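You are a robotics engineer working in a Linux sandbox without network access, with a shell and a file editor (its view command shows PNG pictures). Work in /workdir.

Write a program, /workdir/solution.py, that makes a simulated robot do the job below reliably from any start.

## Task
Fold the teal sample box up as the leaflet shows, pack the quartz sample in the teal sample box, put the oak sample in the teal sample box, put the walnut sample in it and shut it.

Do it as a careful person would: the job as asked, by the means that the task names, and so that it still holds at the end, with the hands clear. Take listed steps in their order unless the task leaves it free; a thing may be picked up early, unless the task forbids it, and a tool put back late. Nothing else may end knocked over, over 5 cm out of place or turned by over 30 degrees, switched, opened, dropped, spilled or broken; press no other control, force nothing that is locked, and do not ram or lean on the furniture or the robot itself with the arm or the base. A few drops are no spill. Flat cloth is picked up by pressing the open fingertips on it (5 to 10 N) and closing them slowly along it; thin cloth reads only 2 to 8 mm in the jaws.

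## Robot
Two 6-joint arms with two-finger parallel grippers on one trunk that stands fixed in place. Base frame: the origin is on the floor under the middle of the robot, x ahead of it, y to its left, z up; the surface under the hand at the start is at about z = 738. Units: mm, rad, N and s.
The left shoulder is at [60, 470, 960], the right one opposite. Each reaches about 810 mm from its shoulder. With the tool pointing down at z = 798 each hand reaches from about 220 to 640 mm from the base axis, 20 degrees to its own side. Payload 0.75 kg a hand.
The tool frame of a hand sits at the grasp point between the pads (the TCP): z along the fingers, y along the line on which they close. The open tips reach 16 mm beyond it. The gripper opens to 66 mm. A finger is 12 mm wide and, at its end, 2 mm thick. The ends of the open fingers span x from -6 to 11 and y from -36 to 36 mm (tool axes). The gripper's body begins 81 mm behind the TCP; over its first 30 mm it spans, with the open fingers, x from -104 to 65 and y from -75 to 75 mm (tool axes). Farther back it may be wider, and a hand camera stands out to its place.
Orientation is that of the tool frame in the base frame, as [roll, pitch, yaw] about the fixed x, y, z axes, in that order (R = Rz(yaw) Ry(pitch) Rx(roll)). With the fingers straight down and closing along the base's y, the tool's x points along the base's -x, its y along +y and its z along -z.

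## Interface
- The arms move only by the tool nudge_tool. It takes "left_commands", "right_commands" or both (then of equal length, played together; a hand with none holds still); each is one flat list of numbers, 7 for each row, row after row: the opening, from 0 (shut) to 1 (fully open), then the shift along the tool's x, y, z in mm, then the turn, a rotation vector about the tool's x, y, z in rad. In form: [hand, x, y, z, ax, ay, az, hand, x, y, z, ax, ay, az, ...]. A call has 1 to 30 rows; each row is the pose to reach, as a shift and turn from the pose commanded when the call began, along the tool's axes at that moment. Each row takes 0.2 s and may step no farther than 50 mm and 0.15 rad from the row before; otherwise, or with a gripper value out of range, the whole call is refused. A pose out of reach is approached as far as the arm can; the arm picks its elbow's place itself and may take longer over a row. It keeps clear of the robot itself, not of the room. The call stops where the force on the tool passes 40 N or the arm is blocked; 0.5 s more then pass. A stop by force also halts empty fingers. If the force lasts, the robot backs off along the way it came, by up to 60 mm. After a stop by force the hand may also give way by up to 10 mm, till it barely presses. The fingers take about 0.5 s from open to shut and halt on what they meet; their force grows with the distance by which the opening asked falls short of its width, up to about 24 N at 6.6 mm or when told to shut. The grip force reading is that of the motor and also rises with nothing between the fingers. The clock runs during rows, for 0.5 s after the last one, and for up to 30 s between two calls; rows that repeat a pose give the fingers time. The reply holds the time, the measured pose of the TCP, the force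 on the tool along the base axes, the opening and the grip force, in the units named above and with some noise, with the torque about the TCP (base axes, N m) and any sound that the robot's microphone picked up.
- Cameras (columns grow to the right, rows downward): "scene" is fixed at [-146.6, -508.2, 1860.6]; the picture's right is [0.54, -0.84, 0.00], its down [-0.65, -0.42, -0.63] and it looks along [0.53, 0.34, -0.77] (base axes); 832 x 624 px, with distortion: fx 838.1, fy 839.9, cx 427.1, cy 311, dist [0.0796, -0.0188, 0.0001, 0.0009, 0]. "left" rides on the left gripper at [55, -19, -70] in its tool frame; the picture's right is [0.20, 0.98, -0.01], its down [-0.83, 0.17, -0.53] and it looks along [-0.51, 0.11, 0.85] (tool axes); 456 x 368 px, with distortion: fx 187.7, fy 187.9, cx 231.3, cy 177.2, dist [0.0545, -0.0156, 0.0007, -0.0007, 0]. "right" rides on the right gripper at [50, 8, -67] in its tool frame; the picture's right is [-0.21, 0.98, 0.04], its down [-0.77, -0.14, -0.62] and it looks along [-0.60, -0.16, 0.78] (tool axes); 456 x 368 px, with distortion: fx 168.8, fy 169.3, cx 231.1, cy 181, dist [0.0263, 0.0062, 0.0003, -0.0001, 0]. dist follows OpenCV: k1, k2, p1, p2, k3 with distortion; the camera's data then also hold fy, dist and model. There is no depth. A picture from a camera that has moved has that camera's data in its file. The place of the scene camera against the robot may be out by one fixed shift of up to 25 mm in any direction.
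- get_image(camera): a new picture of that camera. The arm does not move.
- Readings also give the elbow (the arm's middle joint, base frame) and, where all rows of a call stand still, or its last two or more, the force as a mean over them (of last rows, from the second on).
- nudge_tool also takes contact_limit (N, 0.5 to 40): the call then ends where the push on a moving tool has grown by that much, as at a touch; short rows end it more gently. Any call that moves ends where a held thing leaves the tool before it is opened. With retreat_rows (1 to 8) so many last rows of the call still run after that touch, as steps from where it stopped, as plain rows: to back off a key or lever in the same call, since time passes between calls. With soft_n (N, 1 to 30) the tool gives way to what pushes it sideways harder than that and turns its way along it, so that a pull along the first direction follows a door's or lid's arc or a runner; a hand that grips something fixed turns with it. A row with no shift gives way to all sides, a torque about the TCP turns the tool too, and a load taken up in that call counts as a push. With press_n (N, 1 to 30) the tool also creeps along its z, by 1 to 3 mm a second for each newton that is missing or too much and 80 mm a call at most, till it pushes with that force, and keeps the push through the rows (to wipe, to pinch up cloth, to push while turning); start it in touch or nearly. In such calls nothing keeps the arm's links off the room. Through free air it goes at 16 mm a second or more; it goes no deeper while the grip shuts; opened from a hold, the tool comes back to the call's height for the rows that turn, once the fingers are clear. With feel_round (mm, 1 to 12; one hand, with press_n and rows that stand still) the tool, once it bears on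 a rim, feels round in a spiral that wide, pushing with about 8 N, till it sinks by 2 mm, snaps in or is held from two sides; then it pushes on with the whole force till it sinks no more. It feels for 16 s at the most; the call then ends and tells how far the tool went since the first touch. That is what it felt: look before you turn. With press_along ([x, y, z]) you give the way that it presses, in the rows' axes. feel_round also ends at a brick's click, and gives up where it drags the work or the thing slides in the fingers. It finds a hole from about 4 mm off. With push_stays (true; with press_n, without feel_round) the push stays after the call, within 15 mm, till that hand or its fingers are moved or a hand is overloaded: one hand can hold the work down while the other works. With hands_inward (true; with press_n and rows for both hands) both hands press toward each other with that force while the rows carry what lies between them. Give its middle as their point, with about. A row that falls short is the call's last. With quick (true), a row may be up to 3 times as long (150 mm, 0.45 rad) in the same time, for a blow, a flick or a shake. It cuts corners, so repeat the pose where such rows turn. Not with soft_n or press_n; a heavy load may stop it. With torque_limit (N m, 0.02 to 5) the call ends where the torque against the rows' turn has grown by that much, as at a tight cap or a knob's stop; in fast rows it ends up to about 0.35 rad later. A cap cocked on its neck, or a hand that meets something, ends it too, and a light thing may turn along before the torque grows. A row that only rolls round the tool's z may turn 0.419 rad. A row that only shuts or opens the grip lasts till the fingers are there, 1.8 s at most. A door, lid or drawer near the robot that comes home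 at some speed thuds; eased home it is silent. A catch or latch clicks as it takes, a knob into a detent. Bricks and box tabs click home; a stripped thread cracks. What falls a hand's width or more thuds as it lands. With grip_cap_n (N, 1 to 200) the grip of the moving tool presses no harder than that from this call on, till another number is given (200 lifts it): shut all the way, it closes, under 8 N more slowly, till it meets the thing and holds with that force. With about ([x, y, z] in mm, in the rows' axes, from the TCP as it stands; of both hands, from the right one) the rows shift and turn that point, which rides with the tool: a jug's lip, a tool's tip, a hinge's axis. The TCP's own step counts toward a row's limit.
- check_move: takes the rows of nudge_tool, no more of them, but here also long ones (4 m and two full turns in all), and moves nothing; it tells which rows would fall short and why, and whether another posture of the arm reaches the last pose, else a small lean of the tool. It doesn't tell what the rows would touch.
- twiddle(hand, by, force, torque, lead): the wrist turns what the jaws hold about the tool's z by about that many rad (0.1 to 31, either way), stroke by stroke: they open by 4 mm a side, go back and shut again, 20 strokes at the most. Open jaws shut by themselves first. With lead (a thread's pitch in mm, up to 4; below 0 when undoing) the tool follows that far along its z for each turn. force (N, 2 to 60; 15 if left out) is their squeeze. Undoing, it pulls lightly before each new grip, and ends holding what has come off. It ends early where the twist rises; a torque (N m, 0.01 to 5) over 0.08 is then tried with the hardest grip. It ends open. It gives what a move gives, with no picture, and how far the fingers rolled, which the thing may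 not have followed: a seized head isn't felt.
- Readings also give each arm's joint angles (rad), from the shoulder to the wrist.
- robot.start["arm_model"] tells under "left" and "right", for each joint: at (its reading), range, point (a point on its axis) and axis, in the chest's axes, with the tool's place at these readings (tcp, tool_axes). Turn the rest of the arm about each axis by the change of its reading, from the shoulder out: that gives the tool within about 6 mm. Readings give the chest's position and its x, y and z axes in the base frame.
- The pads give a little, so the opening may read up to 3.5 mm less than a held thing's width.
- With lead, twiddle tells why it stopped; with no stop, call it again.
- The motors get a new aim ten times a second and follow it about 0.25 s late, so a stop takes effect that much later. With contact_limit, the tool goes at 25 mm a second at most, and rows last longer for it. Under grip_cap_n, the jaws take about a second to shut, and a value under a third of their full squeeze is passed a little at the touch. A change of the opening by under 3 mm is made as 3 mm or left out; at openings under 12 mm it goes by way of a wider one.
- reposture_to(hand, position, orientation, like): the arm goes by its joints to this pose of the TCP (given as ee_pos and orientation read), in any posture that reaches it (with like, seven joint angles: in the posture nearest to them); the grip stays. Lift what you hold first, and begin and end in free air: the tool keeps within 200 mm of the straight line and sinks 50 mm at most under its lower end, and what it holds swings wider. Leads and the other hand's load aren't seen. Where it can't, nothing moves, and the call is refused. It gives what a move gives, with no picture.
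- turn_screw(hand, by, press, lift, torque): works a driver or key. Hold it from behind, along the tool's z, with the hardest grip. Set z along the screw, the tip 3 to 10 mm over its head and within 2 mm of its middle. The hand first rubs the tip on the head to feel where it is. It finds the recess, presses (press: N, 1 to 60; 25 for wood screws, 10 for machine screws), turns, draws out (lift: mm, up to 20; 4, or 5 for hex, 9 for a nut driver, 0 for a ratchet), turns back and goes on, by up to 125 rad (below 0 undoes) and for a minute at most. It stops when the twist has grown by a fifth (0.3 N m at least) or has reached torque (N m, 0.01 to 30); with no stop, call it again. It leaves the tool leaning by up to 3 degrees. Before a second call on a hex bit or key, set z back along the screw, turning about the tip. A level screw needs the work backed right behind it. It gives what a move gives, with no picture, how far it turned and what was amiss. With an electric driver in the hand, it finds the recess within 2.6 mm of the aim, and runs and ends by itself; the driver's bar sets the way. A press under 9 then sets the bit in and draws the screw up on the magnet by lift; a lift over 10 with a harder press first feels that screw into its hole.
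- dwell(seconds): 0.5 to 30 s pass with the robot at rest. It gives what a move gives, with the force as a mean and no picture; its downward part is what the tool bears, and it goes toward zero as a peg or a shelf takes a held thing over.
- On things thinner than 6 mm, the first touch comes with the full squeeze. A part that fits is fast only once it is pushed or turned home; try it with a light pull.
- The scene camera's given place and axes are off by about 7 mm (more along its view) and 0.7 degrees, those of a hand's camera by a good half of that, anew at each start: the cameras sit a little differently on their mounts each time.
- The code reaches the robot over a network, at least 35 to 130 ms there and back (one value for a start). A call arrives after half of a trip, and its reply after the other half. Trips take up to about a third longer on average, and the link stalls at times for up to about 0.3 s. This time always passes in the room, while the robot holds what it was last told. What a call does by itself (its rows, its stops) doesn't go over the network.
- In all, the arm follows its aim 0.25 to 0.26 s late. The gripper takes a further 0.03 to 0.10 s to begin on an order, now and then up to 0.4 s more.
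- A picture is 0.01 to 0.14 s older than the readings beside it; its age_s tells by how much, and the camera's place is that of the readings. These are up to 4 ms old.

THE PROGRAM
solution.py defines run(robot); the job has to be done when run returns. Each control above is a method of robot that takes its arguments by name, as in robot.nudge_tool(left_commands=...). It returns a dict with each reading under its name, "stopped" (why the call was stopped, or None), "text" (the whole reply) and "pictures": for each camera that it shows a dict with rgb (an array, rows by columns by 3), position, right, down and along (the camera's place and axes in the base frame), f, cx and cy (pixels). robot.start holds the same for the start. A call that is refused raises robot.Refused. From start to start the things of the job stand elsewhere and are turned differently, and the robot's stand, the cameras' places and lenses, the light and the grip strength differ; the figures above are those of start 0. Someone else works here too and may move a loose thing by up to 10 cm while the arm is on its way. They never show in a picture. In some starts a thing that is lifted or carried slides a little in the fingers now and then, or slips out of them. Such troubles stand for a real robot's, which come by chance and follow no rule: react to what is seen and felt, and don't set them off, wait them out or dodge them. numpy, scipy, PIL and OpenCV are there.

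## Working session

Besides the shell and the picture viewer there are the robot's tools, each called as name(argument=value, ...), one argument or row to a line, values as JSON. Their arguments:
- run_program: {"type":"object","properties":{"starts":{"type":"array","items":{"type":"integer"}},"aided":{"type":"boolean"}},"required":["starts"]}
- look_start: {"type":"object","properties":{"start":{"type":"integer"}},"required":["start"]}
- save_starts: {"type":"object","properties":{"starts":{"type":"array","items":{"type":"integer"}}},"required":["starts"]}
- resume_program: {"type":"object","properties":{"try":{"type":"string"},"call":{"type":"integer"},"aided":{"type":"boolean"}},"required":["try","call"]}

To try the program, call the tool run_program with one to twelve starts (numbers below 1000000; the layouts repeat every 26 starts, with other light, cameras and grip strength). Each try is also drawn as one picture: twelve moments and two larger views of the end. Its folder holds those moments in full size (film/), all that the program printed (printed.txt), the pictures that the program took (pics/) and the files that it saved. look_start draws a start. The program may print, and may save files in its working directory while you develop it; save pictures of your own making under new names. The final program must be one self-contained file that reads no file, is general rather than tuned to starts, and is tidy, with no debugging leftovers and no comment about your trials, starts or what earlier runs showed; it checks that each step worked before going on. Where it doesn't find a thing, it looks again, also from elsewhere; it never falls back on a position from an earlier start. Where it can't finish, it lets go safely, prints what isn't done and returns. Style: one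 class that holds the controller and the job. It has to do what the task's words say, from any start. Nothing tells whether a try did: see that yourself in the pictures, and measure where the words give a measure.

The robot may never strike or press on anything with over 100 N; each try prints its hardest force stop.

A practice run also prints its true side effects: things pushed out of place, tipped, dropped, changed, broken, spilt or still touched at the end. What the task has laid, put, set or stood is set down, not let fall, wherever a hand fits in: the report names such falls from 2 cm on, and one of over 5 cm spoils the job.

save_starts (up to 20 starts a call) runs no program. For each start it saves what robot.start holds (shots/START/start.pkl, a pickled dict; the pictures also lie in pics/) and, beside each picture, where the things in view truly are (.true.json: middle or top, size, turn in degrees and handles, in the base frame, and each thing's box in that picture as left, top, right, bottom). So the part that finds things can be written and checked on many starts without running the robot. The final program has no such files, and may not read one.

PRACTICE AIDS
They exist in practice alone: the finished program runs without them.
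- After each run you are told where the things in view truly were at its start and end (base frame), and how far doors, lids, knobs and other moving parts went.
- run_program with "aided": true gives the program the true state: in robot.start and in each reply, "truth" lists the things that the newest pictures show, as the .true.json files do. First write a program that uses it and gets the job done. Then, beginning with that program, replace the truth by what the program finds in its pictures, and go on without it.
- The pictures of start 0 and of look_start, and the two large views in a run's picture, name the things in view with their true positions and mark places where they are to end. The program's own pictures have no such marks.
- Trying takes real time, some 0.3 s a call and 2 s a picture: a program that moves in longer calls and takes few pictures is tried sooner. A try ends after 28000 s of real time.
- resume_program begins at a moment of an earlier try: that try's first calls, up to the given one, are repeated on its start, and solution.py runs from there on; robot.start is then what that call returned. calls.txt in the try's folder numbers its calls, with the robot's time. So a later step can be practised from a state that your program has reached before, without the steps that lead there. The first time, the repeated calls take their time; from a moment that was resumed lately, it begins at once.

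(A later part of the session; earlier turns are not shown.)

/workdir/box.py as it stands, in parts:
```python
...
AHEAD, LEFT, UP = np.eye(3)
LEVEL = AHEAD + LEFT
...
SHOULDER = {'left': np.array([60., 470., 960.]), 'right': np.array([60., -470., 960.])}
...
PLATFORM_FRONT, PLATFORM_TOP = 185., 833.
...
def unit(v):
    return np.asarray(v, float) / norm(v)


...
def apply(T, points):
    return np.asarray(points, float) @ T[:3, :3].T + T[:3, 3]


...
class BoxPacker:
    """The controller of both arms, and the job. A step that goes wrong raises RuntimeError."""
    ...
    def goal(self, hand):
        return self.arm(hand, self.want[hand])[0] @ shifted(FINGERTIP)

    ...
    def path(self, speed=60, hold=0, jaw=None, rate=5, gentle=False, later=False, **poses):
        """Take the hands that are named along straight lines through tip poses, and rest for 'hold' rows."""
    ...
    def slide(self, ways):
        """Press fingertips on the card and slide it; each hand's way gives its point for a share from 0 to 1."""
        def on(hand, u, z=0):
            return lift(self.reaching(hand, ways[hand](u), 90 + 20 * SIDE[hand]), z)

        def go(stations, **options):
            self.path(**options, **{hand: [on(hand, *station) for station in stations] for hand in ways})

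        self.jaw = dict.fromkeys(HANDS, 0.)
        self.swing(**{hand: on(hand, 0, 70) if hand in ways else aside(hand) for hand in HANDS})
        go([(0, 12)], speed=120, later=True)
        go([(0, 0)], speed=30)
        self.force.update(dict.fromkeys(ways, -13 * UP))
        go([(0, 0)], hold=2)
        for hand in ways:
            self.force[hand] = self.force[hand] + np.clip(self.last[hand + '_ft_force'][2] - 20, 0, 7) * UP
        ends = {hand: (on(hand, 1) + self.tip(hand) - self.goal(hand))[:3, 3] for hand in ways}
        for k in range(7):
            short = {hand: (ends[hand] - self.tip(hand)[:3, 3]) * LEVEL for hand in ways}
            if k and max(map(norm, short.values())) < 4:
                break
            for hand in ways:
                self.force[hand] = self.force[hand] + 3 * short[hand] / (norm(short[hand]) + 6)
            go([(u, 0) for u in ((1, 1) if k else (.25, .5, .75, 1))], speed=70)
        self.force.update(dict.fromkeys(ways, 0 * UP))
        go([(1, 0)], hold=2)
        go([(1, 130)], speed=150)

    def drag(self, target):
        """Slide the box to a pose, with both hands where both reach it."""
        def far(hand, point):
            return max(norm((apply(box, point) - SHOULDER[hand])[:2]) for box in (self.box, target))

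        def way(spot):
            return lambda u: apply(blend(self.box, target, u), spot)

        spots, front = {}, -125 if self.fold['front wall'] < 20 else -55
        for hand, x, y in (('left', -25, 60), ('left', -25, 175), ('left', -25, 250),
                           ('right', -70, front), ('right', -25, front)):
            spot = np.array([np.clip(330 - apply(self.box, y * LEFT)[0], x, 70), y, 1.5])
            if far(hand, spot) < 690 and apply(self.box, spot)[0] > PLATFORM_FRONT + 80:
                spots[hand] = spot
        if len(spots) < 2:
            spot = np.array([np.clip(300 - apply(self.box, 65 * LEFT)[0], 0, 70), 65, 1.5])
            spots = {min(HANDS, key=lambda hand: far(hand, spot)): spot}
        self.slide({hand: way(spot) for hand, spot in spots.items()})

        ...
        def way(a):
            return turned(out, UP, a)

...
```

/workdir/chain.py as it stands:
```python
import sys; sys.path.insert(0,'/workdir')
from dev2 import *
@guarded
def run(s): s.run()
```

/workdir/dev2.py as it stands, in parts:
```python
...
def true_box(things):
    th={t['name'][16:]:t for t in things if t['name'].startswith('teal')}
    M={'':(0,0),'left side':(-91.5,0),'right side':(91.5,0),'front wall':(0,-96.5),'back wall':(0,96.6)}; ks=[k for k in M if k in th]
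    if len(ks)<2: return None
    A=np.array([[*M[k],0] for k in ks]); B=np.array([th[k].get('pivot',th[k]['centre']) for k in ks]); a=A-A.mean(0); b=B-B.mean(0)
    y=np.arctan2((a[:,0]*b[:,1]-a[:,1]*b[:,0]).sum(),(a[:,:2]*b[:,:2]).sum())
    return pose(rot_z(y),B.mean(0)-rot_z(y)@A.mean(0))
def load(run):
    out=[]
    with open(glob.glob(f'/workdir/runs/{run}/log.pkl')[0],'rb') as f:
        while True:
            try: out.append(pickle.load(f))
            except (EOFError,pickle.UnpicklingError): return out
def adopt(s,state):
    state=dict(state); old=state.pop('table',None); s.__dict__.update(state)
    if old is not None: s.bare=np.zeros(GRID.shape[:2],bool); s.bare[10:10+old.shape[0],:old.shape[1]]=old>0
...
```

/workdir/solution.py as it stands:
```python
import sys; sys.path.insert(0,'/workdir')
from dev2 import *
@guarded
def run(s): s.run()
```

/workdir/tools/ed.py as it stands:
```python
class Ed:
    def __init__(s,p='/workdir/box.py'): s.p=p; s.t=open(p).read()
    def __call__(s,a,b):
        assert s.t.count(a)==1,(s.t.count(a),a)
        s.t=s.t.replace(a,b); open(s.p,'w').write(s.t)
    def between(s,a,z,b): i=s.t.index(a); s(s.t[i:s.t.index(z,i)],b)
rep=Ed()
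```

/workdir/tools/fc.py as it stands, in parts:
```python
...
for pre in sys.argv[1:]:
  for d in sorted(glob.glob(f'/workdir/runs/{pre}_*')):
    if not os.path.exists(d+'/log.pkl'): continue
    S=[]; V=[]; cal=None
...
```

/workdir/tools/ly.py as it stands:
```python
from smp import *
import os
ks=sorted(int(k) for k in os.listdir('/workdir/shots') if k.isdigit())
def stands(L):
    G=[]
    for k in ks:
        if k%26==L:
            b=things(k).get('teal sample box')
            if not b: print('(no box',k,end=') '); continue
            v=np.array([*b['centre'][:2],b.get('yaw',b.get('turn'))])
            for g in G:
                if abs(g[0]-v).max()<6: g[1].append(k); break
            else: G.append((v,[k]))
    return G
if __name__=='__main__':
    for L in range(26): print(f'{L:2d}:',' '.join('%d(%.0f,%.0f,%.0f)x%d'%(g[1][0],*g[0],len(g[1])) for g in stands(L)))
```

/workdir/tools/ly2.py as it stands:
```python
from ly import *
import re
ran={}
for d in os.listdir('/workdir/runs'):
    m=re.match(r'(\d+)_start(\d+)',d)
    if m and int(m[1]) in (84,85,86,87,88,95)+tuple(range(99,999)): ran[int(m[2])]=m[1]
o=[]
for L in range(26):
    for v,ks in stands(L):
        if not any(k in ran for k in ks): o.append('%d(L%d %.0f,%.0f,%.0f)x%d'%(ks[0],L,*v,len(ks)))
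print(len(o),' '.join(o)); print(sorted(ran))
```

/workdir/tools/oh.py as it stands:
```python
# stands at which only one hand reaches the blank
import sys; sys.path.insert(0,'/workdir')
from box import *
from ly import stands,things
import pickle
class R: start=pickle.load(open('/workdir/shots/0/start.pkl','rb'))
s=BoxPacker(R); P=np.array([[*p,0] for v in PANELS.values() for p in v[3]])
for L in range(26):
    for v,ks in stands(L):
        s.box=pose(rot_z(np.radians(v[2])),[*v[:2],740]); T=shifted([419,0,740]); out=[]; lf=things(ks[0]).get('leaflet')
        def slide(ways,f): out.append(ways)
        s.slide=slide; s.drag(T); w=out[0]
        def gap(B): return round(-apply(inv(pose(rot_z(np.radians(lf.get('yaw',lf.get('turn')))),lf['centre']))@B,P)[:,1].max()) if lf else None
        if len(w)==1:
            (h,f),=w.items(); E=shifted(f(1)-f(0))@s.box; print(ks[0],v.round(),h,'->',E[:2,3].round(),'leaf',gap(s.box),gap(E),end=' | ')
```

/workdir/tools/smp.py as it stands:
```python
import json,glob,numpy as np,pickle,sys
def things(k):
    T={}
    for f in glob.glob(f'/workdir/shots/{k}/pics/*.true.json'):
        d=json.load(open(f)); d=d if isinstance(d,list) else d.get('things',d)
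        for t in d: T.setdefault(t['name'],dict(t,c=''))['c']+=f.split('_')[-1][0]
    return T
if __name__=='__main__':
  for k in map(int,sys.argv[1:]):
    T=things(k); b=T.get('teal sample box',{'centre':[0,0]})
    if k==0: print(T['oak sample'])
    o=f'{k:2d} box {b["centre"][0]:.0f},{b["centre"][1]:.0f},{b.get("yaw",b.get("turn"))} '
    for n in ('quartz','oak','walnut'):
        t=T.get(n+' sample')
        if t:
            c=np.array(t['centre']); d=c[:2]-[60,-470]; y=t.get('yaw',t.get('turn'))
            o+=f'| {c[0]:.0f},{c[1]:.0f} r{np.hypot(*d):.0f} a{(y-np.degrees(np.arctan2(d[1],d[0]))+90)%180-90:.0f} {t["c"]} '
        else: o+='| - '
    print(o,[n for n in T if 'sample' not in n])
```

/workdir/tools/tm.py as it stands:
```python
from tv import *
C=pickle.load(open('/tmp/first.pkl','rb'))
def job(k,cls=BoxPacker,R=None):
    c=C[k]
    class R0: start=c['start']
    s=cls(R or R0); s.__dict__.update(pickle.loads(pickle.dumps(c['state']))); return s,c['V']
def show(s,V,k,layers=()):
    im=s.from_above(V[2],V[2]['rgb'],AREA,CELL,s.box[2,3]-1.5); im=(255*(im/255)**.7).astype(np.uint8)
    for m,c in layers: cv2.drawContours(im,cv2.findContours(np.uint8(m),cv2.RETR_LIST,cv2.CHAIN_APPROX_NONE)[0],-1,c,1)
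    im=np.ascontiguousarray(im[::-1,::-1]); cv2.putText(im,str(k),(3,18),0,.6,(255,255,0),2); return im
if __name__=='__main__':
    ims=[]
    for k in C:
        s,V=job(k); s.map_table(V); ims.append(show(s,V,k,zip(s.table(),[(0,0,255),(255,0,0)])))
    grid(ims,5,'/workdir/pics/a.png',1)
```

View /workdir/pics/a.png

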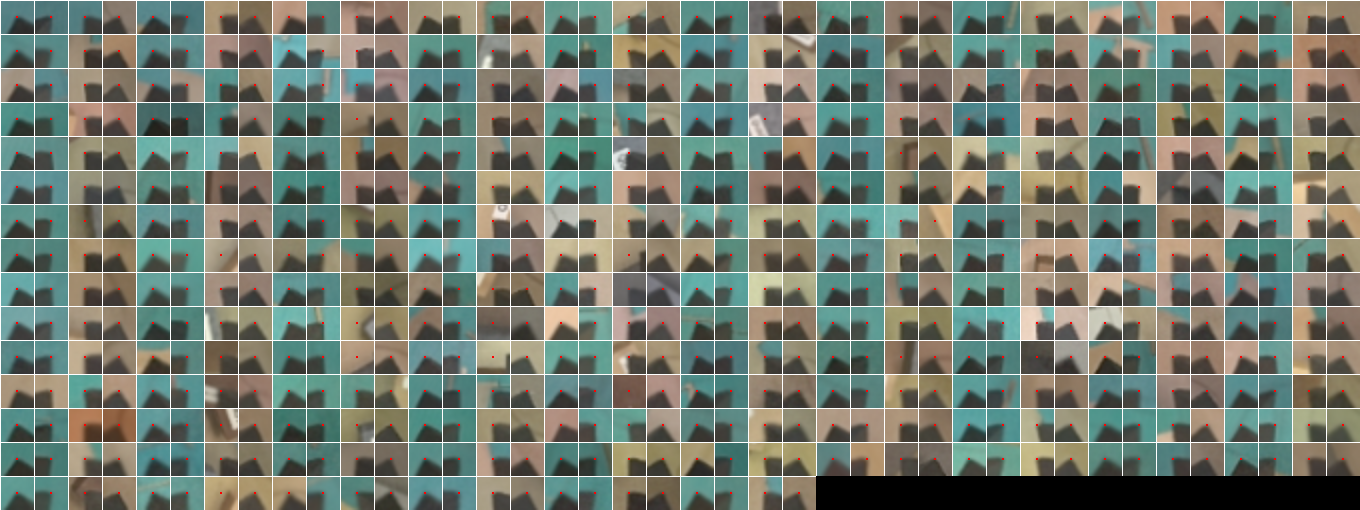

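```bash
cd /workdir/tools; cat > dg.py <<'EOF'
# dg.py prefixes: table of all drags -> /tmp/drags.pkl
from m2 import *
import os
D=[]
for pre in sys.argv[1:]:
  for d in sorted(glob.glob(f'/workdir/runs/{pre}_*')):
    if not os.path.exists(d+'/log.pkl'): continue
    s=BoxPacker(Fake); cur=None; B=None; last=None
    for e in load(os.path.basename(d))[1:]:
        if e['kind'] not in('move','pic'): continue
        b=true_box(e['r'].get('truth',[])); B=B if b is None else e['state'].get('gauge',np.eye(4))@b
        if e['kind']=='pic':
            if last and b is not None: last['B1']=B; D.append(last); last=None
            continue
        s.last=e['last']; adopt(s,e['state'])
        H=[h for h in HANDS if abs(s.pushing[h]-[0,0,-13]).max()<.01]
        if cur is None and H and not any(s.jaw.values()): cur=dict(run=d[14:].replace('start',''),n=e['n'],H=H,B0=B,rows=[],fold=dict(s.fold))
        if cur:
            cur['rows'].append({h:(s.tip(h)[:3,3],s.goal(h)[:3,3],np.array(s.last[h+'_ft_force'])) for h in cur['H']})
            if s.last['stopped'] or not s.pushing[cur['H'][0]].any(): cur['stop']=s.last['stopped']; last,cur=cur,None
pickle.dump(D,open('/tmp/drags.pkl','wb')); print(len(D))
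EOF
python3 dg.py 086 087 095 099 100; cat > dh.py <<'EOF'
from m2 import *
D=pickle.load(open('/tmp/drags.pkl','rb')); A=[]
for d in D:
    if d['run']=='100_247' and d['n']<150: continue
    for h in d['H']:
        (p0,g0,f0),(p1,g1,f1),(pe,ge,fe)=(d['rows'][i][h] for i in (0,1,-1)); r=(p0-SHOULDER[h])*LEVEL; mv=(ge-g0)*LEVEL
        slip=(apply(inv(d['B1']),pe)-apply(inv(d['B0']),p0))*LEVEL
        A.append([h=='left',norm(r),f0[2],norm(f1),bool(d['stop']),mv@unit(r),norm(mv),norm(slip),(p0-g0)[2],len(d['rows']),norm((pe-ge)[:2]),norm((apply(d['B1']@inv(d['B0']),g0)-ge)[:2])])
        if d['stop'] and h in d['stop']: print(d['run'],d['n'],h,np.round(A[-1][1:3]),end='; ')
A=np.array(A,float); print()
for h in (1,0):
    for a,b in ((0,300),(300,350),(350,400),(400,450),(450,500),(500,570),(570,700)):
        m=(A[:,0]==h)&(A[:,1]>=a)&(A[:,1]<b); o=m&(A[:,4]==0)
        if o.any(): print('LR'[1-h],a,'n',m.sum(),'stops',int(A[m,4].sum()),'fz %.0f fmove %.0f/%.0f move %.0f slip %.1f/%.0f lagz %.1f calls %.1f tipmiss %.1f miss %.1f'%(A[m,2].mean(),A[o,3].mean(),A[o,3].max(),A[o,6].mean(),np.median(A[o,7]),A[o,7].max(),A[m,8].mean(),A[o,9].mean(),np.median(A[o,10]),np.median(A[o,11])))
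EOF
python3 dh.py
```

```text
189
087_20 46 left [271.  26.]; 087_20 61 left [273.  26.]; 095_246 95 left [338.  21.]; 099_271 405 left [401.  17.]; 100_227 99 left [233.  23.]; 100_227 114 left [233.  30.]; 100_227 129 left [240.  28.]; 100_261 48 left [277.  20.]; 
L 0 n 12 stops 6 fz 22 fmove 24/29 move 241 slip 15.9/46 lagz 0.8 calls 8.0 tipmiss 4.8 miss 20.2
L 300 n 12 stops 1 fz 20 fmove 24/31 move 142 slip 8.4/31 lagz 0.6 calls 6.0 tipmiss 3.1 miss 10.1
L 350 n 44 stops 0 fz 18 fmove 22/30 move 60 slip 3.3/27 lagz 0.2 calls 6.9 tipmiss 2.3 miss 4.1
L 400 n 70 stops 1 fz 18 fmove 15/26 move 57 slip 4.4/34 lagz 0.0 calls 5.6 tipmiss 1.9 miss 3.8
L 450 n 44 stops 0 fz 17 fmove 15/29 move 14 slip 1.4/11 lagz -0.1 calls 4.6 tipmiss 1.8 miss 2.3
L 570 n 1 stops 0 fz 14 fmove 10/10 move 226 slip 19.1/19 lagz -0.4 calls 9.0 tipmiss 2.4 miss 16.8
R 350 n 1 stops 0 fz 20 fmove 26/26 move 119 slip 6.5/6 lagz 0.7 calls 9.0 tipmiss 2.2 miss 4.2
R 400 n 1 stops 0 fz 18 fmove 23/23 move 206 slip 9.4/9 lagz 0.4 calls 9.0 tipmiss 1.3 miss 10.8
R 450 n 66 stops 0 fz 18 fmove 14/28 move 19 slip 5.6/20 lagz 1.0 calls 4.6 tipmiss 1.7 miss 6.8
R 500 n 87 stops 4 fz 17 fmove 13/17 move 60 slip 9.8/49 lagz 1.3 calls 6.4 tipmiss 2.7 miss 9.4
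R 570 n 23 stops 4 fz 16 fmove 13/18 move 160 slip 28.1/66 lagz 2.6 calls 7.0 tipmiss 2.5 miss 25.3
```

```bash
cd /workdir/tools && cat > e.py <<'EOF'
from ed import rep
rep.between("        self.force.update(dict.fromkeys(ways, -13 * UP))","        ends = {hand: (on(hand, 1)",'''        for hand, way in ways.items():
            # A fingertip that goes away from its shoulder digs in, and one that comes toward it lets up.
            outward = unit((way(0) - SHOULDER[hand]) * LEVEL) @ (way(1) - way(0)) / (norm(way(1) - way(0)) + 10)
            self.force[hand] = (5 * outward - 13) * UP
        go([(0, 0)], hold=2)
        for hand in ways:
            excess = self.last[hand + '_ft_force'][2] + self.force[hand][2]
            self.force[hand] = self.force[hand] + np.clip(excess - 6, 0, 7) * UP
''')
rep('''        def far(hand, point):
            return max(norm(''','''        def far(hand, point, pick=max):
            return pick(norm(''')
rep('''            if far(hand, spot) < 690 and apply(self.box, spot)[0] > PLATFORM_FRONT + 80:
''','''            cramped = apply(self.box, spot)[0] < PLATFORM_FRONT + 80 or hand in spots and far(hand, spot, min) < 345
            if far(hand, spot) < 690 and not cramped:
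''')
from ed import Ed
Ed('dg.py')("abs(s.pushing[h]-[0,0,-13]).max()<.01]","not s.pushing[h][:2].any() and -18<s.pushing[h][2]<-8 and (s.pushing[h][2]==-13 or s.force[h][2]%1)]")
EOF
python3 e.py; python3 oh.py 2>&1 | tail -1; python3 ly2.py | head -1
```

```text
TypeError: slide() missing 1 required positional argument: 'f'
24 0(L0 460,-36,7)x6 1(L1 433,4,10)x3 209(L1 425,104,10)x1 212(L4 467,13,14)x2 290(L4 514,-40,14)x1 239(L5 438,102,-6)x3 214(L6 418,-47,-6)x2 266(L6 368,3,-6)x2 241(L7 505,-35,-1)x1 35(L9 336,-99,-9)x2 244(L10 354,-29,-8)x2 296(L10 454,-30,-8)x1 11(L11 417,-75,7)x2 245(L11 414,24,7)x1 16(L16 502,-64,7)x1 224(L16 494,36,7)x2 70(L18 448,-4,8)x3 19(L19 288,-67,15)x2 202(L20 380,5,16)x1 280(L20 429,-46,16)x1 47(L21 448,64,-1)x1 73(L21 501,18,-1)x3 49(L23 448,38,11)x4 207(L25 439,56,-18)x4
```

```bash
cd /workdir; cp chain.py solution.py; cd tools; python3 dry4.py 246 13 2>&1 | cut -c1-400
```

```text
246 10 s parkq (644,-360 t3) drag put_iq (423,-67 t0) put_io (465,-134 t0) put_iw (557,-266 t38) put_iw (395,-142 t0) <The box is folded, packed and shut.> 
  leaf {} twist {'Ls': 10, 'Rs': 13, 'Lfe': 21, 'Lbe': 19}
13 12 s parkq (445,-315 t0) drag put_iq (415,-67 t0) put_io (450,-139 t0) put_iw (380,-139 t0) <The box is folded, packed and shut.> 
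  leaf {} twist {'Ls': 20, 'Lfe': 18, 'Lbe': 21, 'Lw': 20}
```

run_program(
  starts=[227,247,246,19,35,244,0,207,49,73,16,290],
  aided=true,
)

```text
start 227: the program ran to its end; ended at 1304 s after 780 calls; force stops 0; side effects: none; picture: runs/101_start227/film.png
truly, at the start (base frame, mm): teal sample box middle [267.0, 132.0, 732.0], turned 15.0 degrees; quartz sample middle [559.0, -14.0, 741.0], turned -159.0 degrees; teal sample box inside top [267.0, 134.0, 734.0], turned 15.0 degrees; oak sample middle [224.0, -131.0, 741.0], turned 161.0 degrees; walnut sample middle [453.0, -244.0, 741.0], turned 27.0 degrees; teal sample box inner wall middle [313.0, -42.0, 732.0], turned to 0.0 degrees (shut 90.0, open 0.0); teal sample box right side middle [380.0, 162.0, 732.0], turned to 0.0 degrees (shut 90.0, open 0.0); teal sample box wall top middle [306.0, -14.0, 732.0], turned to -0.0 degrees (shut 90.0, open 0.0); teal sample box right back ear middle [349.0, 279.0, 732.0], turned to 0.0 degrees (shut 90.0, open 0.0); teal sample box front wall middle [298.0, 14.0, 732.0], turned to -0.0 degrees (shut 90.0, open 0.0); teal sample box right front ear middle [411.0, 43.0, 732.0], turned to -0.0 degrees (shut 90.0, open 0.0); teal sample box back wall middle [236.0, 250.0, 732.0], turned to -0.0 degrees (shut 90.0, open 0.0); teal sample box left front ear middle [185.0, -16.0, 732.0], turned to -0.0 degrees (shut 90.0, open 0.0); teal sample box right lid wing middle [309.0, 394.0, 732.0], turned to 0.0 degrees (shut 90.0, open 0.0); teal sample box lid middle [206.0, 363.0, 732.0], turned to 0.0 degrees (shut 90.0, open 0.0); teal sample box left side middle [154.0, 102.0, 732.0], turned to 0.0 degrees (shut 90.0, open 0.0)
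truly, at the end (base frame, mm): teal sample box inside top [419.0, -99.0, 734.0], turned 0.0 degrees; teal sample box wall top middle [420.0, -194.0, 783.0], turned to 90.3 degrees (shut 90.0, open 0.0); teal sample box front wall middle [420.0, -197.0, 758.0], turned to 89.4 degrees (shut 90.0, open 0.0); teal sample box lid flap middle [419.0, -186.0, 763.0], turned to 87.4 degrees (shut 90.0, open 0.0); teal sample box inner wall middle [419.0, -190.0, 758.0], turned to 88.9 degrees (shut 90.0, open 0.0); teal sample box left lid wing middle [332.0, -97.0, 763.0], turned to 90.4 degrees (shut 90.0, open 0.0); teal sample box left side middle [328.0, -101.0, 758.0], turned to 91.4 degrees (shut 90.0, open 0.0); teal sample box lid middle [419.0, -93.0, 783.0], turned to 92.3 degrees (shut 90.0, open 0.0); teal sample box right lid wing middle [504.0, -97.0, 763.0], turned to 97.3 degrees (shut 90.0, open 0.0); teal sample box right side middle [510.0, -100.0, 758.0], turned to 90.5 degrees (shut 90.0, open 0.0); teal sample box back wall middle [419.0, -3.0, 758.0], turned to 87.5 degrees (shut 90.0, open 0.0)
truly, parts that move: teal sample box inner wall turns from 90 (shut) to 0 (open) degrees: 0 at the start, -0.3 to 111.4 on the way, 88.9 at the end; teal sample box right side turns from 90 (shut) to 0 (open) degrees: 0 at the start, 0 to 157.7 on the way, 90.5 at the end; teal sample box wall top turns from 90 (shut) to 0 (open) degrees: -0 at the start, -0 to 97.9 on the way, 90.3 at the end; teal sample box right back ear turns from 90 (shut) to 0 (open) degrees: 0 at the start, -67.6 to 172 on the way, 89.5 at the end; teal sample box front wall turns from 90 (shut) to 0 (open) degrees: -0 at the start, -0 to 90.5 on the way, 89.4 at the end; teal sample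 box right front ear turns from 90 (shut) to 0 (open) degrees: -0 at the start, -62.6 to 165.3 on the way, 89.6 at the end; teal sample box back wall turns from 90 (shut) to 0 (open) degrees: -0 at the start, -6.4 to 90.6 on the way, 87.5 at the end; teal sample box left front ear turns from 90 (shut) to 0 (open) degrees: -0 at the start, -68.5 to 169.1 on the way, 89.6 at the end

start 247: the program ran to its end; ended at 1270 s after 782 calls; force stops 0; side effects: none; picture: runs/101_start247/film.png
truly, at the start (base frame, mm): teal sample box middle [353.0, 167.0, 736.0], turned 14.0 degrees; quartz sample middle [338.0, -103.0, 744.0], turned -15.0 degrees; teal sample box inside top [353.0, 169.0, 737.0], turned 14.0 degrees; oak sample middle [456.0, -177.0, 744.0], turned -158.0 degrees; walnut sample middle [364.0, -256.0, 744.0], turned -69.0 degrees; teal sample box right side middle [467.0, 195.0, 736.0], turned to 0.0 degrees (shut 90.0, open 0.0); teal sample box inner wall middle [396.0, -7.0, 736.0], turned to -0.0 degrees (shut 90.0, open 0.0); teal sample box front wall middle [383.0, 48.0, 736.0], turned to -0.0 degrees (shut 90.0, open 0.0); teal sample box back wall middle [324.0, 286.0, 736.0], turned to -0.0 degrees (shut 90.0, open 0.0); teal sample box wall top middle [389.0, 20.0, 736.0], turned to -0.0 degrees (shut 90.0, open 0.0); teal sample box left side middle [240.0, 139.0, 736.0], turned to 0.0 degrees (shut 90.0, open 0.0); teal sample box right front ear middle [496.0, 76.0, 736.0], turned to -0.0 degrees (shut 90.0, open 0.0); teal sample box right back ear middle [438.0, 313.0, 736.0], turned to 0.0 degrees (shut 90.0, open 0.0); teal sample box left front ear middle [269.0, 20.0, 736.0], turned to -0.0 degrees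 (shut 90.0, open 0.0); teal sample box left back ear middle [211.0, 257.0, 736.0], turned to 0.0 degrees (shut 90.0, open 0.0); teal sample box lid middle [296.0, 399.0, 736.0], turned to 0.0 degrees (shut 90.0, open 0.0)
truly, at the end (base frame, mm): teal sample box inside top [419.0, -93.0, 737.0], turned 1.0 degrees; teal sample box wall top middle [421.0, -188.0, 787.0], turned to 85.8 degrees (shut 90.0, open 0.0); teal sample box front wall middle [421.0, -192.0, 762.0], turned to 89.5 degrees (shut 90.0, open 0.0); teal sample box lid flap middle [421.0, -180.0, 765.0], turned to 86.9 degrees (shut 90.0, open 0.0); teal sample box inner wall middle [421.0, -184.0, 762.0], turned to 93.4 degrees (shut 90.0, open 0.0); teal sample box left side middle [329.0, -96.0, 762.0], turned to 91.4 degrees (shut 90.0, open 0.0); teal sample box left lid wing middle [332.0, -92.0, 766.0], turned to 90.3 degrees (shut 90.0, open 0.0); teal sample box lid middle [419.0, -88.0, 786.0], turned to 92.8 degrees (shut 90.0, open 0.0); teal sample box right side middle [511.0, -93.0, 762.0], turned to 90.7 degrees (shut 90.0, open 0.0); teal sample box back wall middle [418.0, 3.0, 762.0], turned to 87.6 degrees (shut 90.0, open 0.0)
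truly, parts that move: teal sample box right side turns from 90 (shut) to 0 (open) degrees: 0 at the start, 0 to 156.8 on the way, 90.7 at the end; teal sample box inner wall turns from 90 (shut) to 0 (open) degrees: -0 at the start, -0.3 to 111.8 on the way, 93.4 at the end; teal sample box front wall turns from 90 (shut) to 0 (open) degrees: -0 at the start, -0 to 90.5 on the way, 89.5 at the end; teal sample box back wall turns from 90 (shut) to 0 (open) degrees: -0 at the start, -4.9 to 90.6 on the way, 87.6 at the end; teal sample box wall top turns from 90 (shut) to 0 (open) degrees: -0 at the start, -0 to 97.5 on the way, 85.8 at the end; teal sample box left side turns from 90 (shut) to 0 (open) degrees: 0 at the start, 0 to 156.3 on the way, 91.4 at the end; teal sample box right front ear turns from 90 (shut) to 0 (open) degrees: -0 at the start, -60.1 to 169.3 on the way, 89.6 at the end; teal sample box right back ear turns from 90 (shut) to 0 (open) degrees: 0 at the start, -64.6 to 172 on the way, 89.5 at the end

start 246: the program ran to its end; ended at 1373 s after 833 calls; force stops 0; side effects: none; picture: runs/101_start246/film.png
truly, at the start (base frame, mm): teal sample box middle [396.0, 136.0, 743.0], turned 66.0 degrees; quartz sample middle [490.0, -142.0, 752.0], turned -112.0 degrees; teal sample box inside top [394.0, 136.0, 745.0], turned 66.0 degrees; oak sample middle [584.0, -248.0, 752.0], turned 124.0 degrees; walnut sample middle [643.0, -86.0, 752.0], turned 14.0 degrees; teal sample box left side middle [349.0, 29.0, 743.0], turned to 0.0 degrees (shut 90.0, open 0.0); teal sample box back wall middle [284.0, 185.0, 743.0], turned to -0.0 degrees (shut 90.0, open 0.0); teal sample box left back ear middle [237.0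, 78.0, 743.0], turned to 0.0 degrees (shut 90.0, open 0.0); teal sample box left front ear middle [461.0, -21.0, 743.0], turned to -0.0 degrees (shut 90.0, open 0.0); teal sample box right side middle [443.0, 243.0, 743.0], turned to 0.0 degrees (shut 90.0, open 0.0); teal sample box front wall middle [508.0, 86.0, 743.0], turned to -0.0 degrees (shut 90.0, open 0.0); teal sample box right back ear middle [332.0, 292.0, 743.0], turned to 0.0 degrees (shut 90.0, open 0.0); teal sample box lid middle [177.0, 233.0, 743.0], turned to 0.0 degrees (shut 90.0, open 0.0); teal sample box wall top middle [534.0, 75.0, 743.0], turned to -0.0 degrees (shut 90.0, open 0.0); teal sample box left lid wing middle [131.0, 136.0, 743.0], turned to 0.0 degrees (shut 90.0, open 0.0); teal sample box inner wall middle [560.0, 63.0, 743.0], turned to 0.0 degrees (shut 90.0, open 0.0)
truly, at the end (base frame, mm): teal sample box inside top [428.0, -104.0, 745.0], turned 5.0 degrees; teal sample box wall top middle [437.0, -199.0, 794.0], turned to 94.0 degrees (shut 90.0, open 0.0); teal sample box front wall middle [437.0, -202.0, 769.0], turned to 89.5 degrees (shut 90.0, open 0.0); teal sample box lid flap middle [436.0, -191.0, 773.0], turned to 87.1 degrees (shut 90.0, open 0.0); teal sample box inner wall middle [437.0, -195.0, 769.0], turned to 85.2 degrees (shut 90.0, open 0.0); teal sample box left lid wing middle [342.0, -110.0, 774.0], turned to 90.3 degrees (shut 90.0, open 0.0); teal sample box left side middle [338.0, -114.0, 769.0], turned to 91.4 degrees (shut 90.0, open 0.0); teal sample box lid middle [428.0, -99.0, 794.0], turned to 92.6 degrees (shut 90.0, open 0.0); teal sample box left back ear middle [358.0, -19.0, 768.0], turned to 89.5 degrees (shut 90.0, open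 0.0); teal sample box right side middle [519.0, -98.0, 769.0], turned to 90.6 degrees (shut 90.0, open 0.0); teal sample box back wall middle [419.0, -9.0, 769.0], turned to 87.5 degrees (shut 90.0, open 0.0)
truly, parts that move: teal sample box left side turns from 90 (shut) to 0 (open) degrees: 0 at the start, 0 to 158 on the way, 91.4 at the end; teal sample box back wall turns from 90 (shut) to 0 (open) degrees: -0 at the start, -5 to 90.5 on the way, 87.5 at the end; teal sample box left back ear turns from 90 (shut) to 0 (open) degrees: 0 at the start, -68.5 to 172 on the way, 89.5 at the end; teal sample box left front ear turns from 90 (shut) to 0 (open) degrees: -0 at the start, -68.6 to 172 on the way, 89.6 at the end; teal sample box right side turns from 90 (shut) to 0 (open) degrees: 0 at the start, 0 to 157.4 on the way, 90.6 at the end; teal sample box front wall turns from 90 (shut) to 0 (open) degrees: -0 at the start, -0 to 90.6 on the way, 89.5 at the end; teal sample box right back ear turns from 90 (shut) to 0 (open) degrees: 0 at the start, -66.6 to 172 on the way, 89.5 at the end; teal sample box lid turns from 90 (shut) to 0 (open) degrees: 0 at the start, -5.3 to 92.6 on the way, 92.6 at the end

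start 19: the program ran to its end; ended at 1187 s after 684 calls; force stops 0; side effects: none; picture: runs/101_start19/film.png
truly, at the start (base frame, mm): teal sample box middle [288.0, -67.0, 750.0], turned 15.0 degrees; quartz sample middle [581.0, -213.0, 759.0], turned -159.0 degrees; teal sample box inside top [288.0, -65.0, 752.0], turned 15.0 degrees; oak sample middle [245.0, -330.0, 759.0], turned 161.0 degrees; walnut sample middle [474.0, -443.0, 759.0], turned 27.0 degrees; teal sample box right side middle [402.0, -37.0, 750.0], turned to 0.0 degrees (shut 90.0, open 0.0); teal sample box right back ear middle [370.0, 81.0, 750.0], turned to 0.0 degrees (shut 90.0, open 0.0); teal sample box back wall middle [257.0, 51.0, 750.0], turned to -0.0 degrees (shut 90.0, open 0.0); teal sample box right front ear middle [433.0, -156.0, 750.0], turned to -0.0 degrees (shut 90.0, open 0.0); teal sample box front wall middle [319.0, -185.0, 750.0], turned to -0.0 degrees (shut 90.0, open 0.0); teal sample box left side middle [175.0, -97.0, 750.0], turned to 0.0 degrees (shut 90.0, open 0.0); teal sample box right lid wing middle [330.0, 195.0, 750.0], turned to 0.0 degrees (shut 90.0, open 0.0); teal sample box wall top middle [327.0, -213.0, 750.0], turned to -0.0 degrees (shut 90.0, open 0.0); teal sample box lid middle [227.0, 165.0, 750.0], turned to 0.0 degrees (shut 90.0, open 0.0); teal sample box inner wall middle [334.0, -241.0, 750.0], turned to 0.0 degrees (shut 90.0, open 0.0); teal sample box left front ear middle [206.0, -215.0, 750.0], turned to -0.0 degrees (shut 90.0, open 0.0)
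truly, at the end (base frame, mm): teal sample box inside top [418.0, -97.0, 752.0], turned 1.0 degrees; teal sample box wall top middle [420.0, -193.0, 801.0], turned to 89.0 degrees (shut 90.0, open 0.0); teal sample box front wall middle [420.0, -196.0, 776.0], turned to 89.4 degrees (shut 90.0, open 0.0); teal sample box lid flap middle [420.0, -184.0, 779.0], turned to 87.0 degrees (shut 90.0, open 0.0); teal sample box inner wall middle [420.0, -189.0, 776.0], turned to 90.2 degrees (shut 90.0, open 0.0); teal sample box left lid wing middle [331.0, -97.0, 781.0], turned to 90.3 degrees (shut 90.0, open 0.0); teal sample box left side middle [327.0, -101.0, 776.0], turned to 91.4 degrees (shut 90.0, open 0.0); teal sample box lid middle [418.0, -92.0, 801.0], turned to 92.7 degrees (shut 90.0, open 0.0); teal sample box right lid wing middle [503.0, -93.0, 781.0], turned to 95.1 degrees (shut 90.0, open 0.0); teal sample box right side middle [509.0, -97.0, 776.0], turned to 90.6 degrees (shut 90.0, open 0.0); teal sample box back wall middle [416.0, -1.0, 776.0], turned to 87.5 degrees (shut 90.0, open 0.0)
truly, parts that move: teal sample box right side turns from 90 (shut) to 0 (open) degrees: 0 at the start, 0 to 156.9 on the way, 90.6 at the end; teal sample box right back ear turns from 90 (shut) to 0 (open) degrees: 0 at the start, -65.1 to 172 on the way, 89.5 at the end; teal sample box back wall turns from 90 (shut) to 0 (open) degrees: -0 at the start, -6 to 90.5 on the way, 87.5 at the end; teal sample box right front ear turns from 90 (shut) to 0 (open) degrees: -0 at the start, -60.6 to 170.8 on the way, 89.6 at the end; teal sample box front wall turns from 90 (shut) to 0 (open) degrees: -0 at the start, -0 to 90.5 on the way, 89.4 at the end; teal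 sample box left side turns from 90 (shut) to 0 (open) degrees: 0 at the start, 0 to 157.8 on the way, 91.4 at the end; teal sample box right lid wing turns from 90 (shut) to 0 (open) degrees: 0 at the start, 0 to 169.2 on the way, 95.1 at the end; teal sample box wall top turns from 90 (shut) to 0 (open) degrees: -0 at the start, -0 to 97.4 on the way, 89 at the end

start 35: the program ran to its end; ended at 1122 s after 665 calls; force stops 0; side effects: none; picture: runs/101_start35/film.png
truly, at the start (base frame, mm): teal sample box middle [336.0, -99.0, 742.0], turned -9.0 degrees; quartz sample middle [558.0, -318.0, 750.0], turned -98.0 degrees; teal sample box inside top [336.0, -98.0, 743.0], turned -9.0 degrees; oak sample middle [434.0, -345.0, 750.0], turned 64.0 degrees; walnut sample middle [277.0, -400.0, 750.0], turned -96.0 degrees; teal sample box left side middle [220.0, -81.0, 742.0], turned to 0.0 degrees (shut 90.0, open 0.0); teal sample box left back ear middle [239.0, 39.0, 742.0], turned to 0.0 degrees (shut 90.0, open 0.0); teal sample box back wall middle [355.0, 22.0, 742.0], turned to -0.0 degrees (shut 90.0, open 0.0); teal sample box inner wall middle [308.0, -277.0, 742.0], turned to 0.0 degrees (shut 90.0, open 0.0); teal sample box left front ear middle [201.0, -202.0, 742.0], turned to -0.0 degrees (shut 90.0, open 0.0); teal sample box front wall middle [317.0, -220.0, 742.0], turned to -0.0 degrees (shut 90.0, open 0.0); teal sample box wall top middle [312.0, -248.0, 742.0], turned to -0.0 degrees (shut 90.0, open 0.0); teal sample box right side middle [451.0, -118.0, 742.0], turned to 0.0 degrees (shut 90.0, open 0.0); teal sample box right back ear middle [470.0, 3.0, 742.0], turned to 0.0 degrees (shut 90.0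, open 0.0); teal sample box right front ear middle [432.0, -239.0, 742.0], turned to -0.0 degrees (shut 90.0, open 0.0); teal sample box lid middle [373.0, 137.0, 742.0], turned to 0.0 degrees (shut 90.0, open 0.0)
truly, at the end (base frame, mm): teal sample box middle [427.0, -98.0, 742.0], turned 0.0 degrees; teal sample box inside top [427.0, -96.0, 743.0], turned 0.0 degrees; teal sample box wall top middle [427.0, -191.0, 793.0], turned to 93.3 degrees (shut 90.0, open 0.0); teal sample box front wall middle [427.0, -195.0, 767.0], turned to 89.5 degrees (shut 90.0, open 0.0); teal sample box lid flap middle [427.0, -183.0, 771.0], turned to 87.1 degrees (shut 90.0, open 0.0); teal sample box inner wall middle [427.0, -187.0, 767.0], turned to 85.9 degrees (shut 90.0, open 0.0); teal sample box left lid wing middle [340.0, -94.0, 772.0], turned to 89.8 degrees (shut 90.0, open 0.0); teal sample box left side middle [336.0, -98.0, 767.0], turned to 91.4 degrees (shut 90.0, open 0.0); teal sample box lid middle [427.0, -91.0, 793.0], turned to 92.6 degrees (shut 90.0, open 0.0); teal sample box right lid wing middle [512.0, -94.0, 773.0], turned to 95.4 degrees (shut 90.0, open 0.0); teal sample box right side middle [518.0, -98.0, 767.0], turned to 90.6 degrees (shut 90.0, open 0.0); teal sample box back wall middle [427.0, 0.0, 767.0], turned to 87.5 degrees (shut 90.0, open 0.0)
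truly, parts that move: teal sample box left side turns from 90 (shut) to 0 (open) degrees: 0 at the start, 0 to 159.8 on the way, 91.4 at the end; teal sample box left back ear turns from 90 (shut) to 0 (open) degrees: 0 at the start, -74.2 to 172 on the way, 89.5 at the end; teal sample box back wall turns from 90 (shut) to 0 (open) degrees: -0 at the start, -6 to 90.5 on the way, 87.5 at the end; teal sample box inner wall turns from 90 (shut) to 0 (open) degrees: 0 at the start, -0.4 to 111.3 on the way, 85.9 at the end; teal sample box left front ear turns from 90 (shut) to 0 (open) degrees: -0 at the start, -74.2 to 168 on the way, 89.6 at the end; teal sample box front wall turns from 90 (shut) to 0 (open) degrees: -0 at the start, -0 to 90.5 on the way, 89.5 at the end; teal sample box wall top turns from 90 (shut) to 0 (open) degrees: -0 at the start, -0 to 97.7 on the way, 93.3 at the end; teal sample box right side turns from 90 (shut) to 0 (open) degrees: 0 at the start, 0 to 157.7 on the way, 90.6 at the end

start 244: the program ran to its end; ended at 1190 s after 711 calls; force stops 0; side effects: none; picture: runs/101_start244/film.png
truly, at the start (base frame, mm): teal sample box middle [354.0, -29.0, 750.0], turned -8.0 degrees; quartz sample middle [503.0, -358.0, 758.0], turned -180.0 degrees; teal sample box inside top [354.0, -27.0, 751.0], turned -8.0 degrees; oak sample middle [397.0, -470.0, 758.0], turned 115.0 degrees; walnut sample middle [354.0, -281.0, 758.0], turned -114.0 degrees; teal sample box left side middle [238.0, -12.0, 750.0], turned to 0.0 degrees (shut 90.0, open 0.0); teal sample box left front ear middle [220.0, -133.0, 750.0], turned to -0.0 degrees (shut 90.0, open 0.0); teal sample box front wall middle [336.0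, -150.0, 750.0], turned to -0.0 degrees (shut 90.0, open 0.0); teal sample box wall top middle [332.0, -178.0, 750.0], turned to -0.0 degrees (shut 90.0, open 0.0); teal sample box inner wall middle [327.0, -206.0, 750.0], turned to 0.0 degrees (shut 90.0, open 0.0); teal sample box left back ear middle [256.0, 109.0, 750.0], turned to 0.0 degrees (shut 90.0, open 0.0); teal sample box back wall middle [372.0, 92.0, 750.0], turned to -0.0 degrees (shut 90.0, open 0.0); teal sample box right side middle [470.0, -46.0, 750.0], turned to 0.0 degrees (shut 90.0, open 0.0); teal sample box right front ear middle [452.0, -167.0, 750.0], turned to -0.0 degrees (shut 90.0, open 0.0); teal sample box right back ear middle [487.0, 75.0, 750.0], turned to 0.0 degrees (shut 90.0, open 0.0); teal sample box left lid wing middle [283.0, 227.0, 750.0], turned to 0.0 degrees (shut 90.0, open 0.0)
truly, at the end (base frame, mm): teal sample box inside top [422.0, -103.0, 751.0], turned 2.0 degrees; teal sample box wall top middle [425.0, -198.0, 800.0], turned to 92.5 degrees (shut 90.0, open 0.0); teal sample box front wall middle [425.0, -202.0, 775.0], turned to 89.5 degrees (shut 90.0, open 0.0); teal sample box lid flap middle [425.0, -190.0, 778.0], turned to 86.8 degrees (shut 90.0, open 0.0); teal sample box inner wall middle [425.0, -195.0, 775.0], turned to 86.7 degrees (shut 90.0, open 0.0); teal sample box left side middle [331.0, -107.0, 775.0], turned to 91.4 degrees (shut 90.0, open 0.0); teal sample box left lid wing middle [335.0, -103.0, 780.0], turned to 89.9 degrees (shut 90.0, open 0.0); teal sample box lid middle [422.0, -98.0, 800.0], turned to 92.9 degrees (shut 90.0, open 0.0); teal sample box right side middle [514.0, -102.0, 775.0], turned to 90.3 degrees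 (shut 90.0, open 0.0); teal sample box back wall middle [419.0, -7.0, 775.0], turned to 87.6 degrees (shut 90.0, open 0.0)
truly, parts that move: teal sample box left side turns from 90 (shut) to 0 (open) degrees: 0 at the start, 0 to 157.9 on the way, 91.4 at the end; teal sample box left front ear turns from 90 (shut) to 0 (open) degrees: -0 at the start, -68.1 to 169.2 on the way, 89.6 at the end; teal sample box front wall turns from 90 (shut) to 0 (open) degrees: -0 at the start, -0 to 90.6 on the way, 89.5 at the end; teal sample box wall top turns from 90 (shut) to 0 (open) degrees: -0 at the start, -0 to 97.9 on the way, 92.5 at the end; teal sample box inner wall turns from 90 (shut) to 0 (open) degrees: 0 at the start, -0.5 to 112.3 on the way, 86.7 at the end; teal sample box left back ear turns from 90 (shut) to 0 (open) degrees: 0 at the start, -68.1 to 169.7 on the way, 89.5 at the end; teal sample box back wall turns from 90 (shut) to 0 (open) degrees: -0 at the start, -6.3 to 90.5 on the way, 87.6 at the end; teal sample box right side turns from 90 (shut) to 0 (open) degrees: 0 at the start, 0 to 157.1 on the way, 90.3 at the end

start 0: the program ran to its end; ended at 1455 s after 854 calls; force stops 1, the hardest at 40 N; side effects: none; picture: runs/101_start0/film.png
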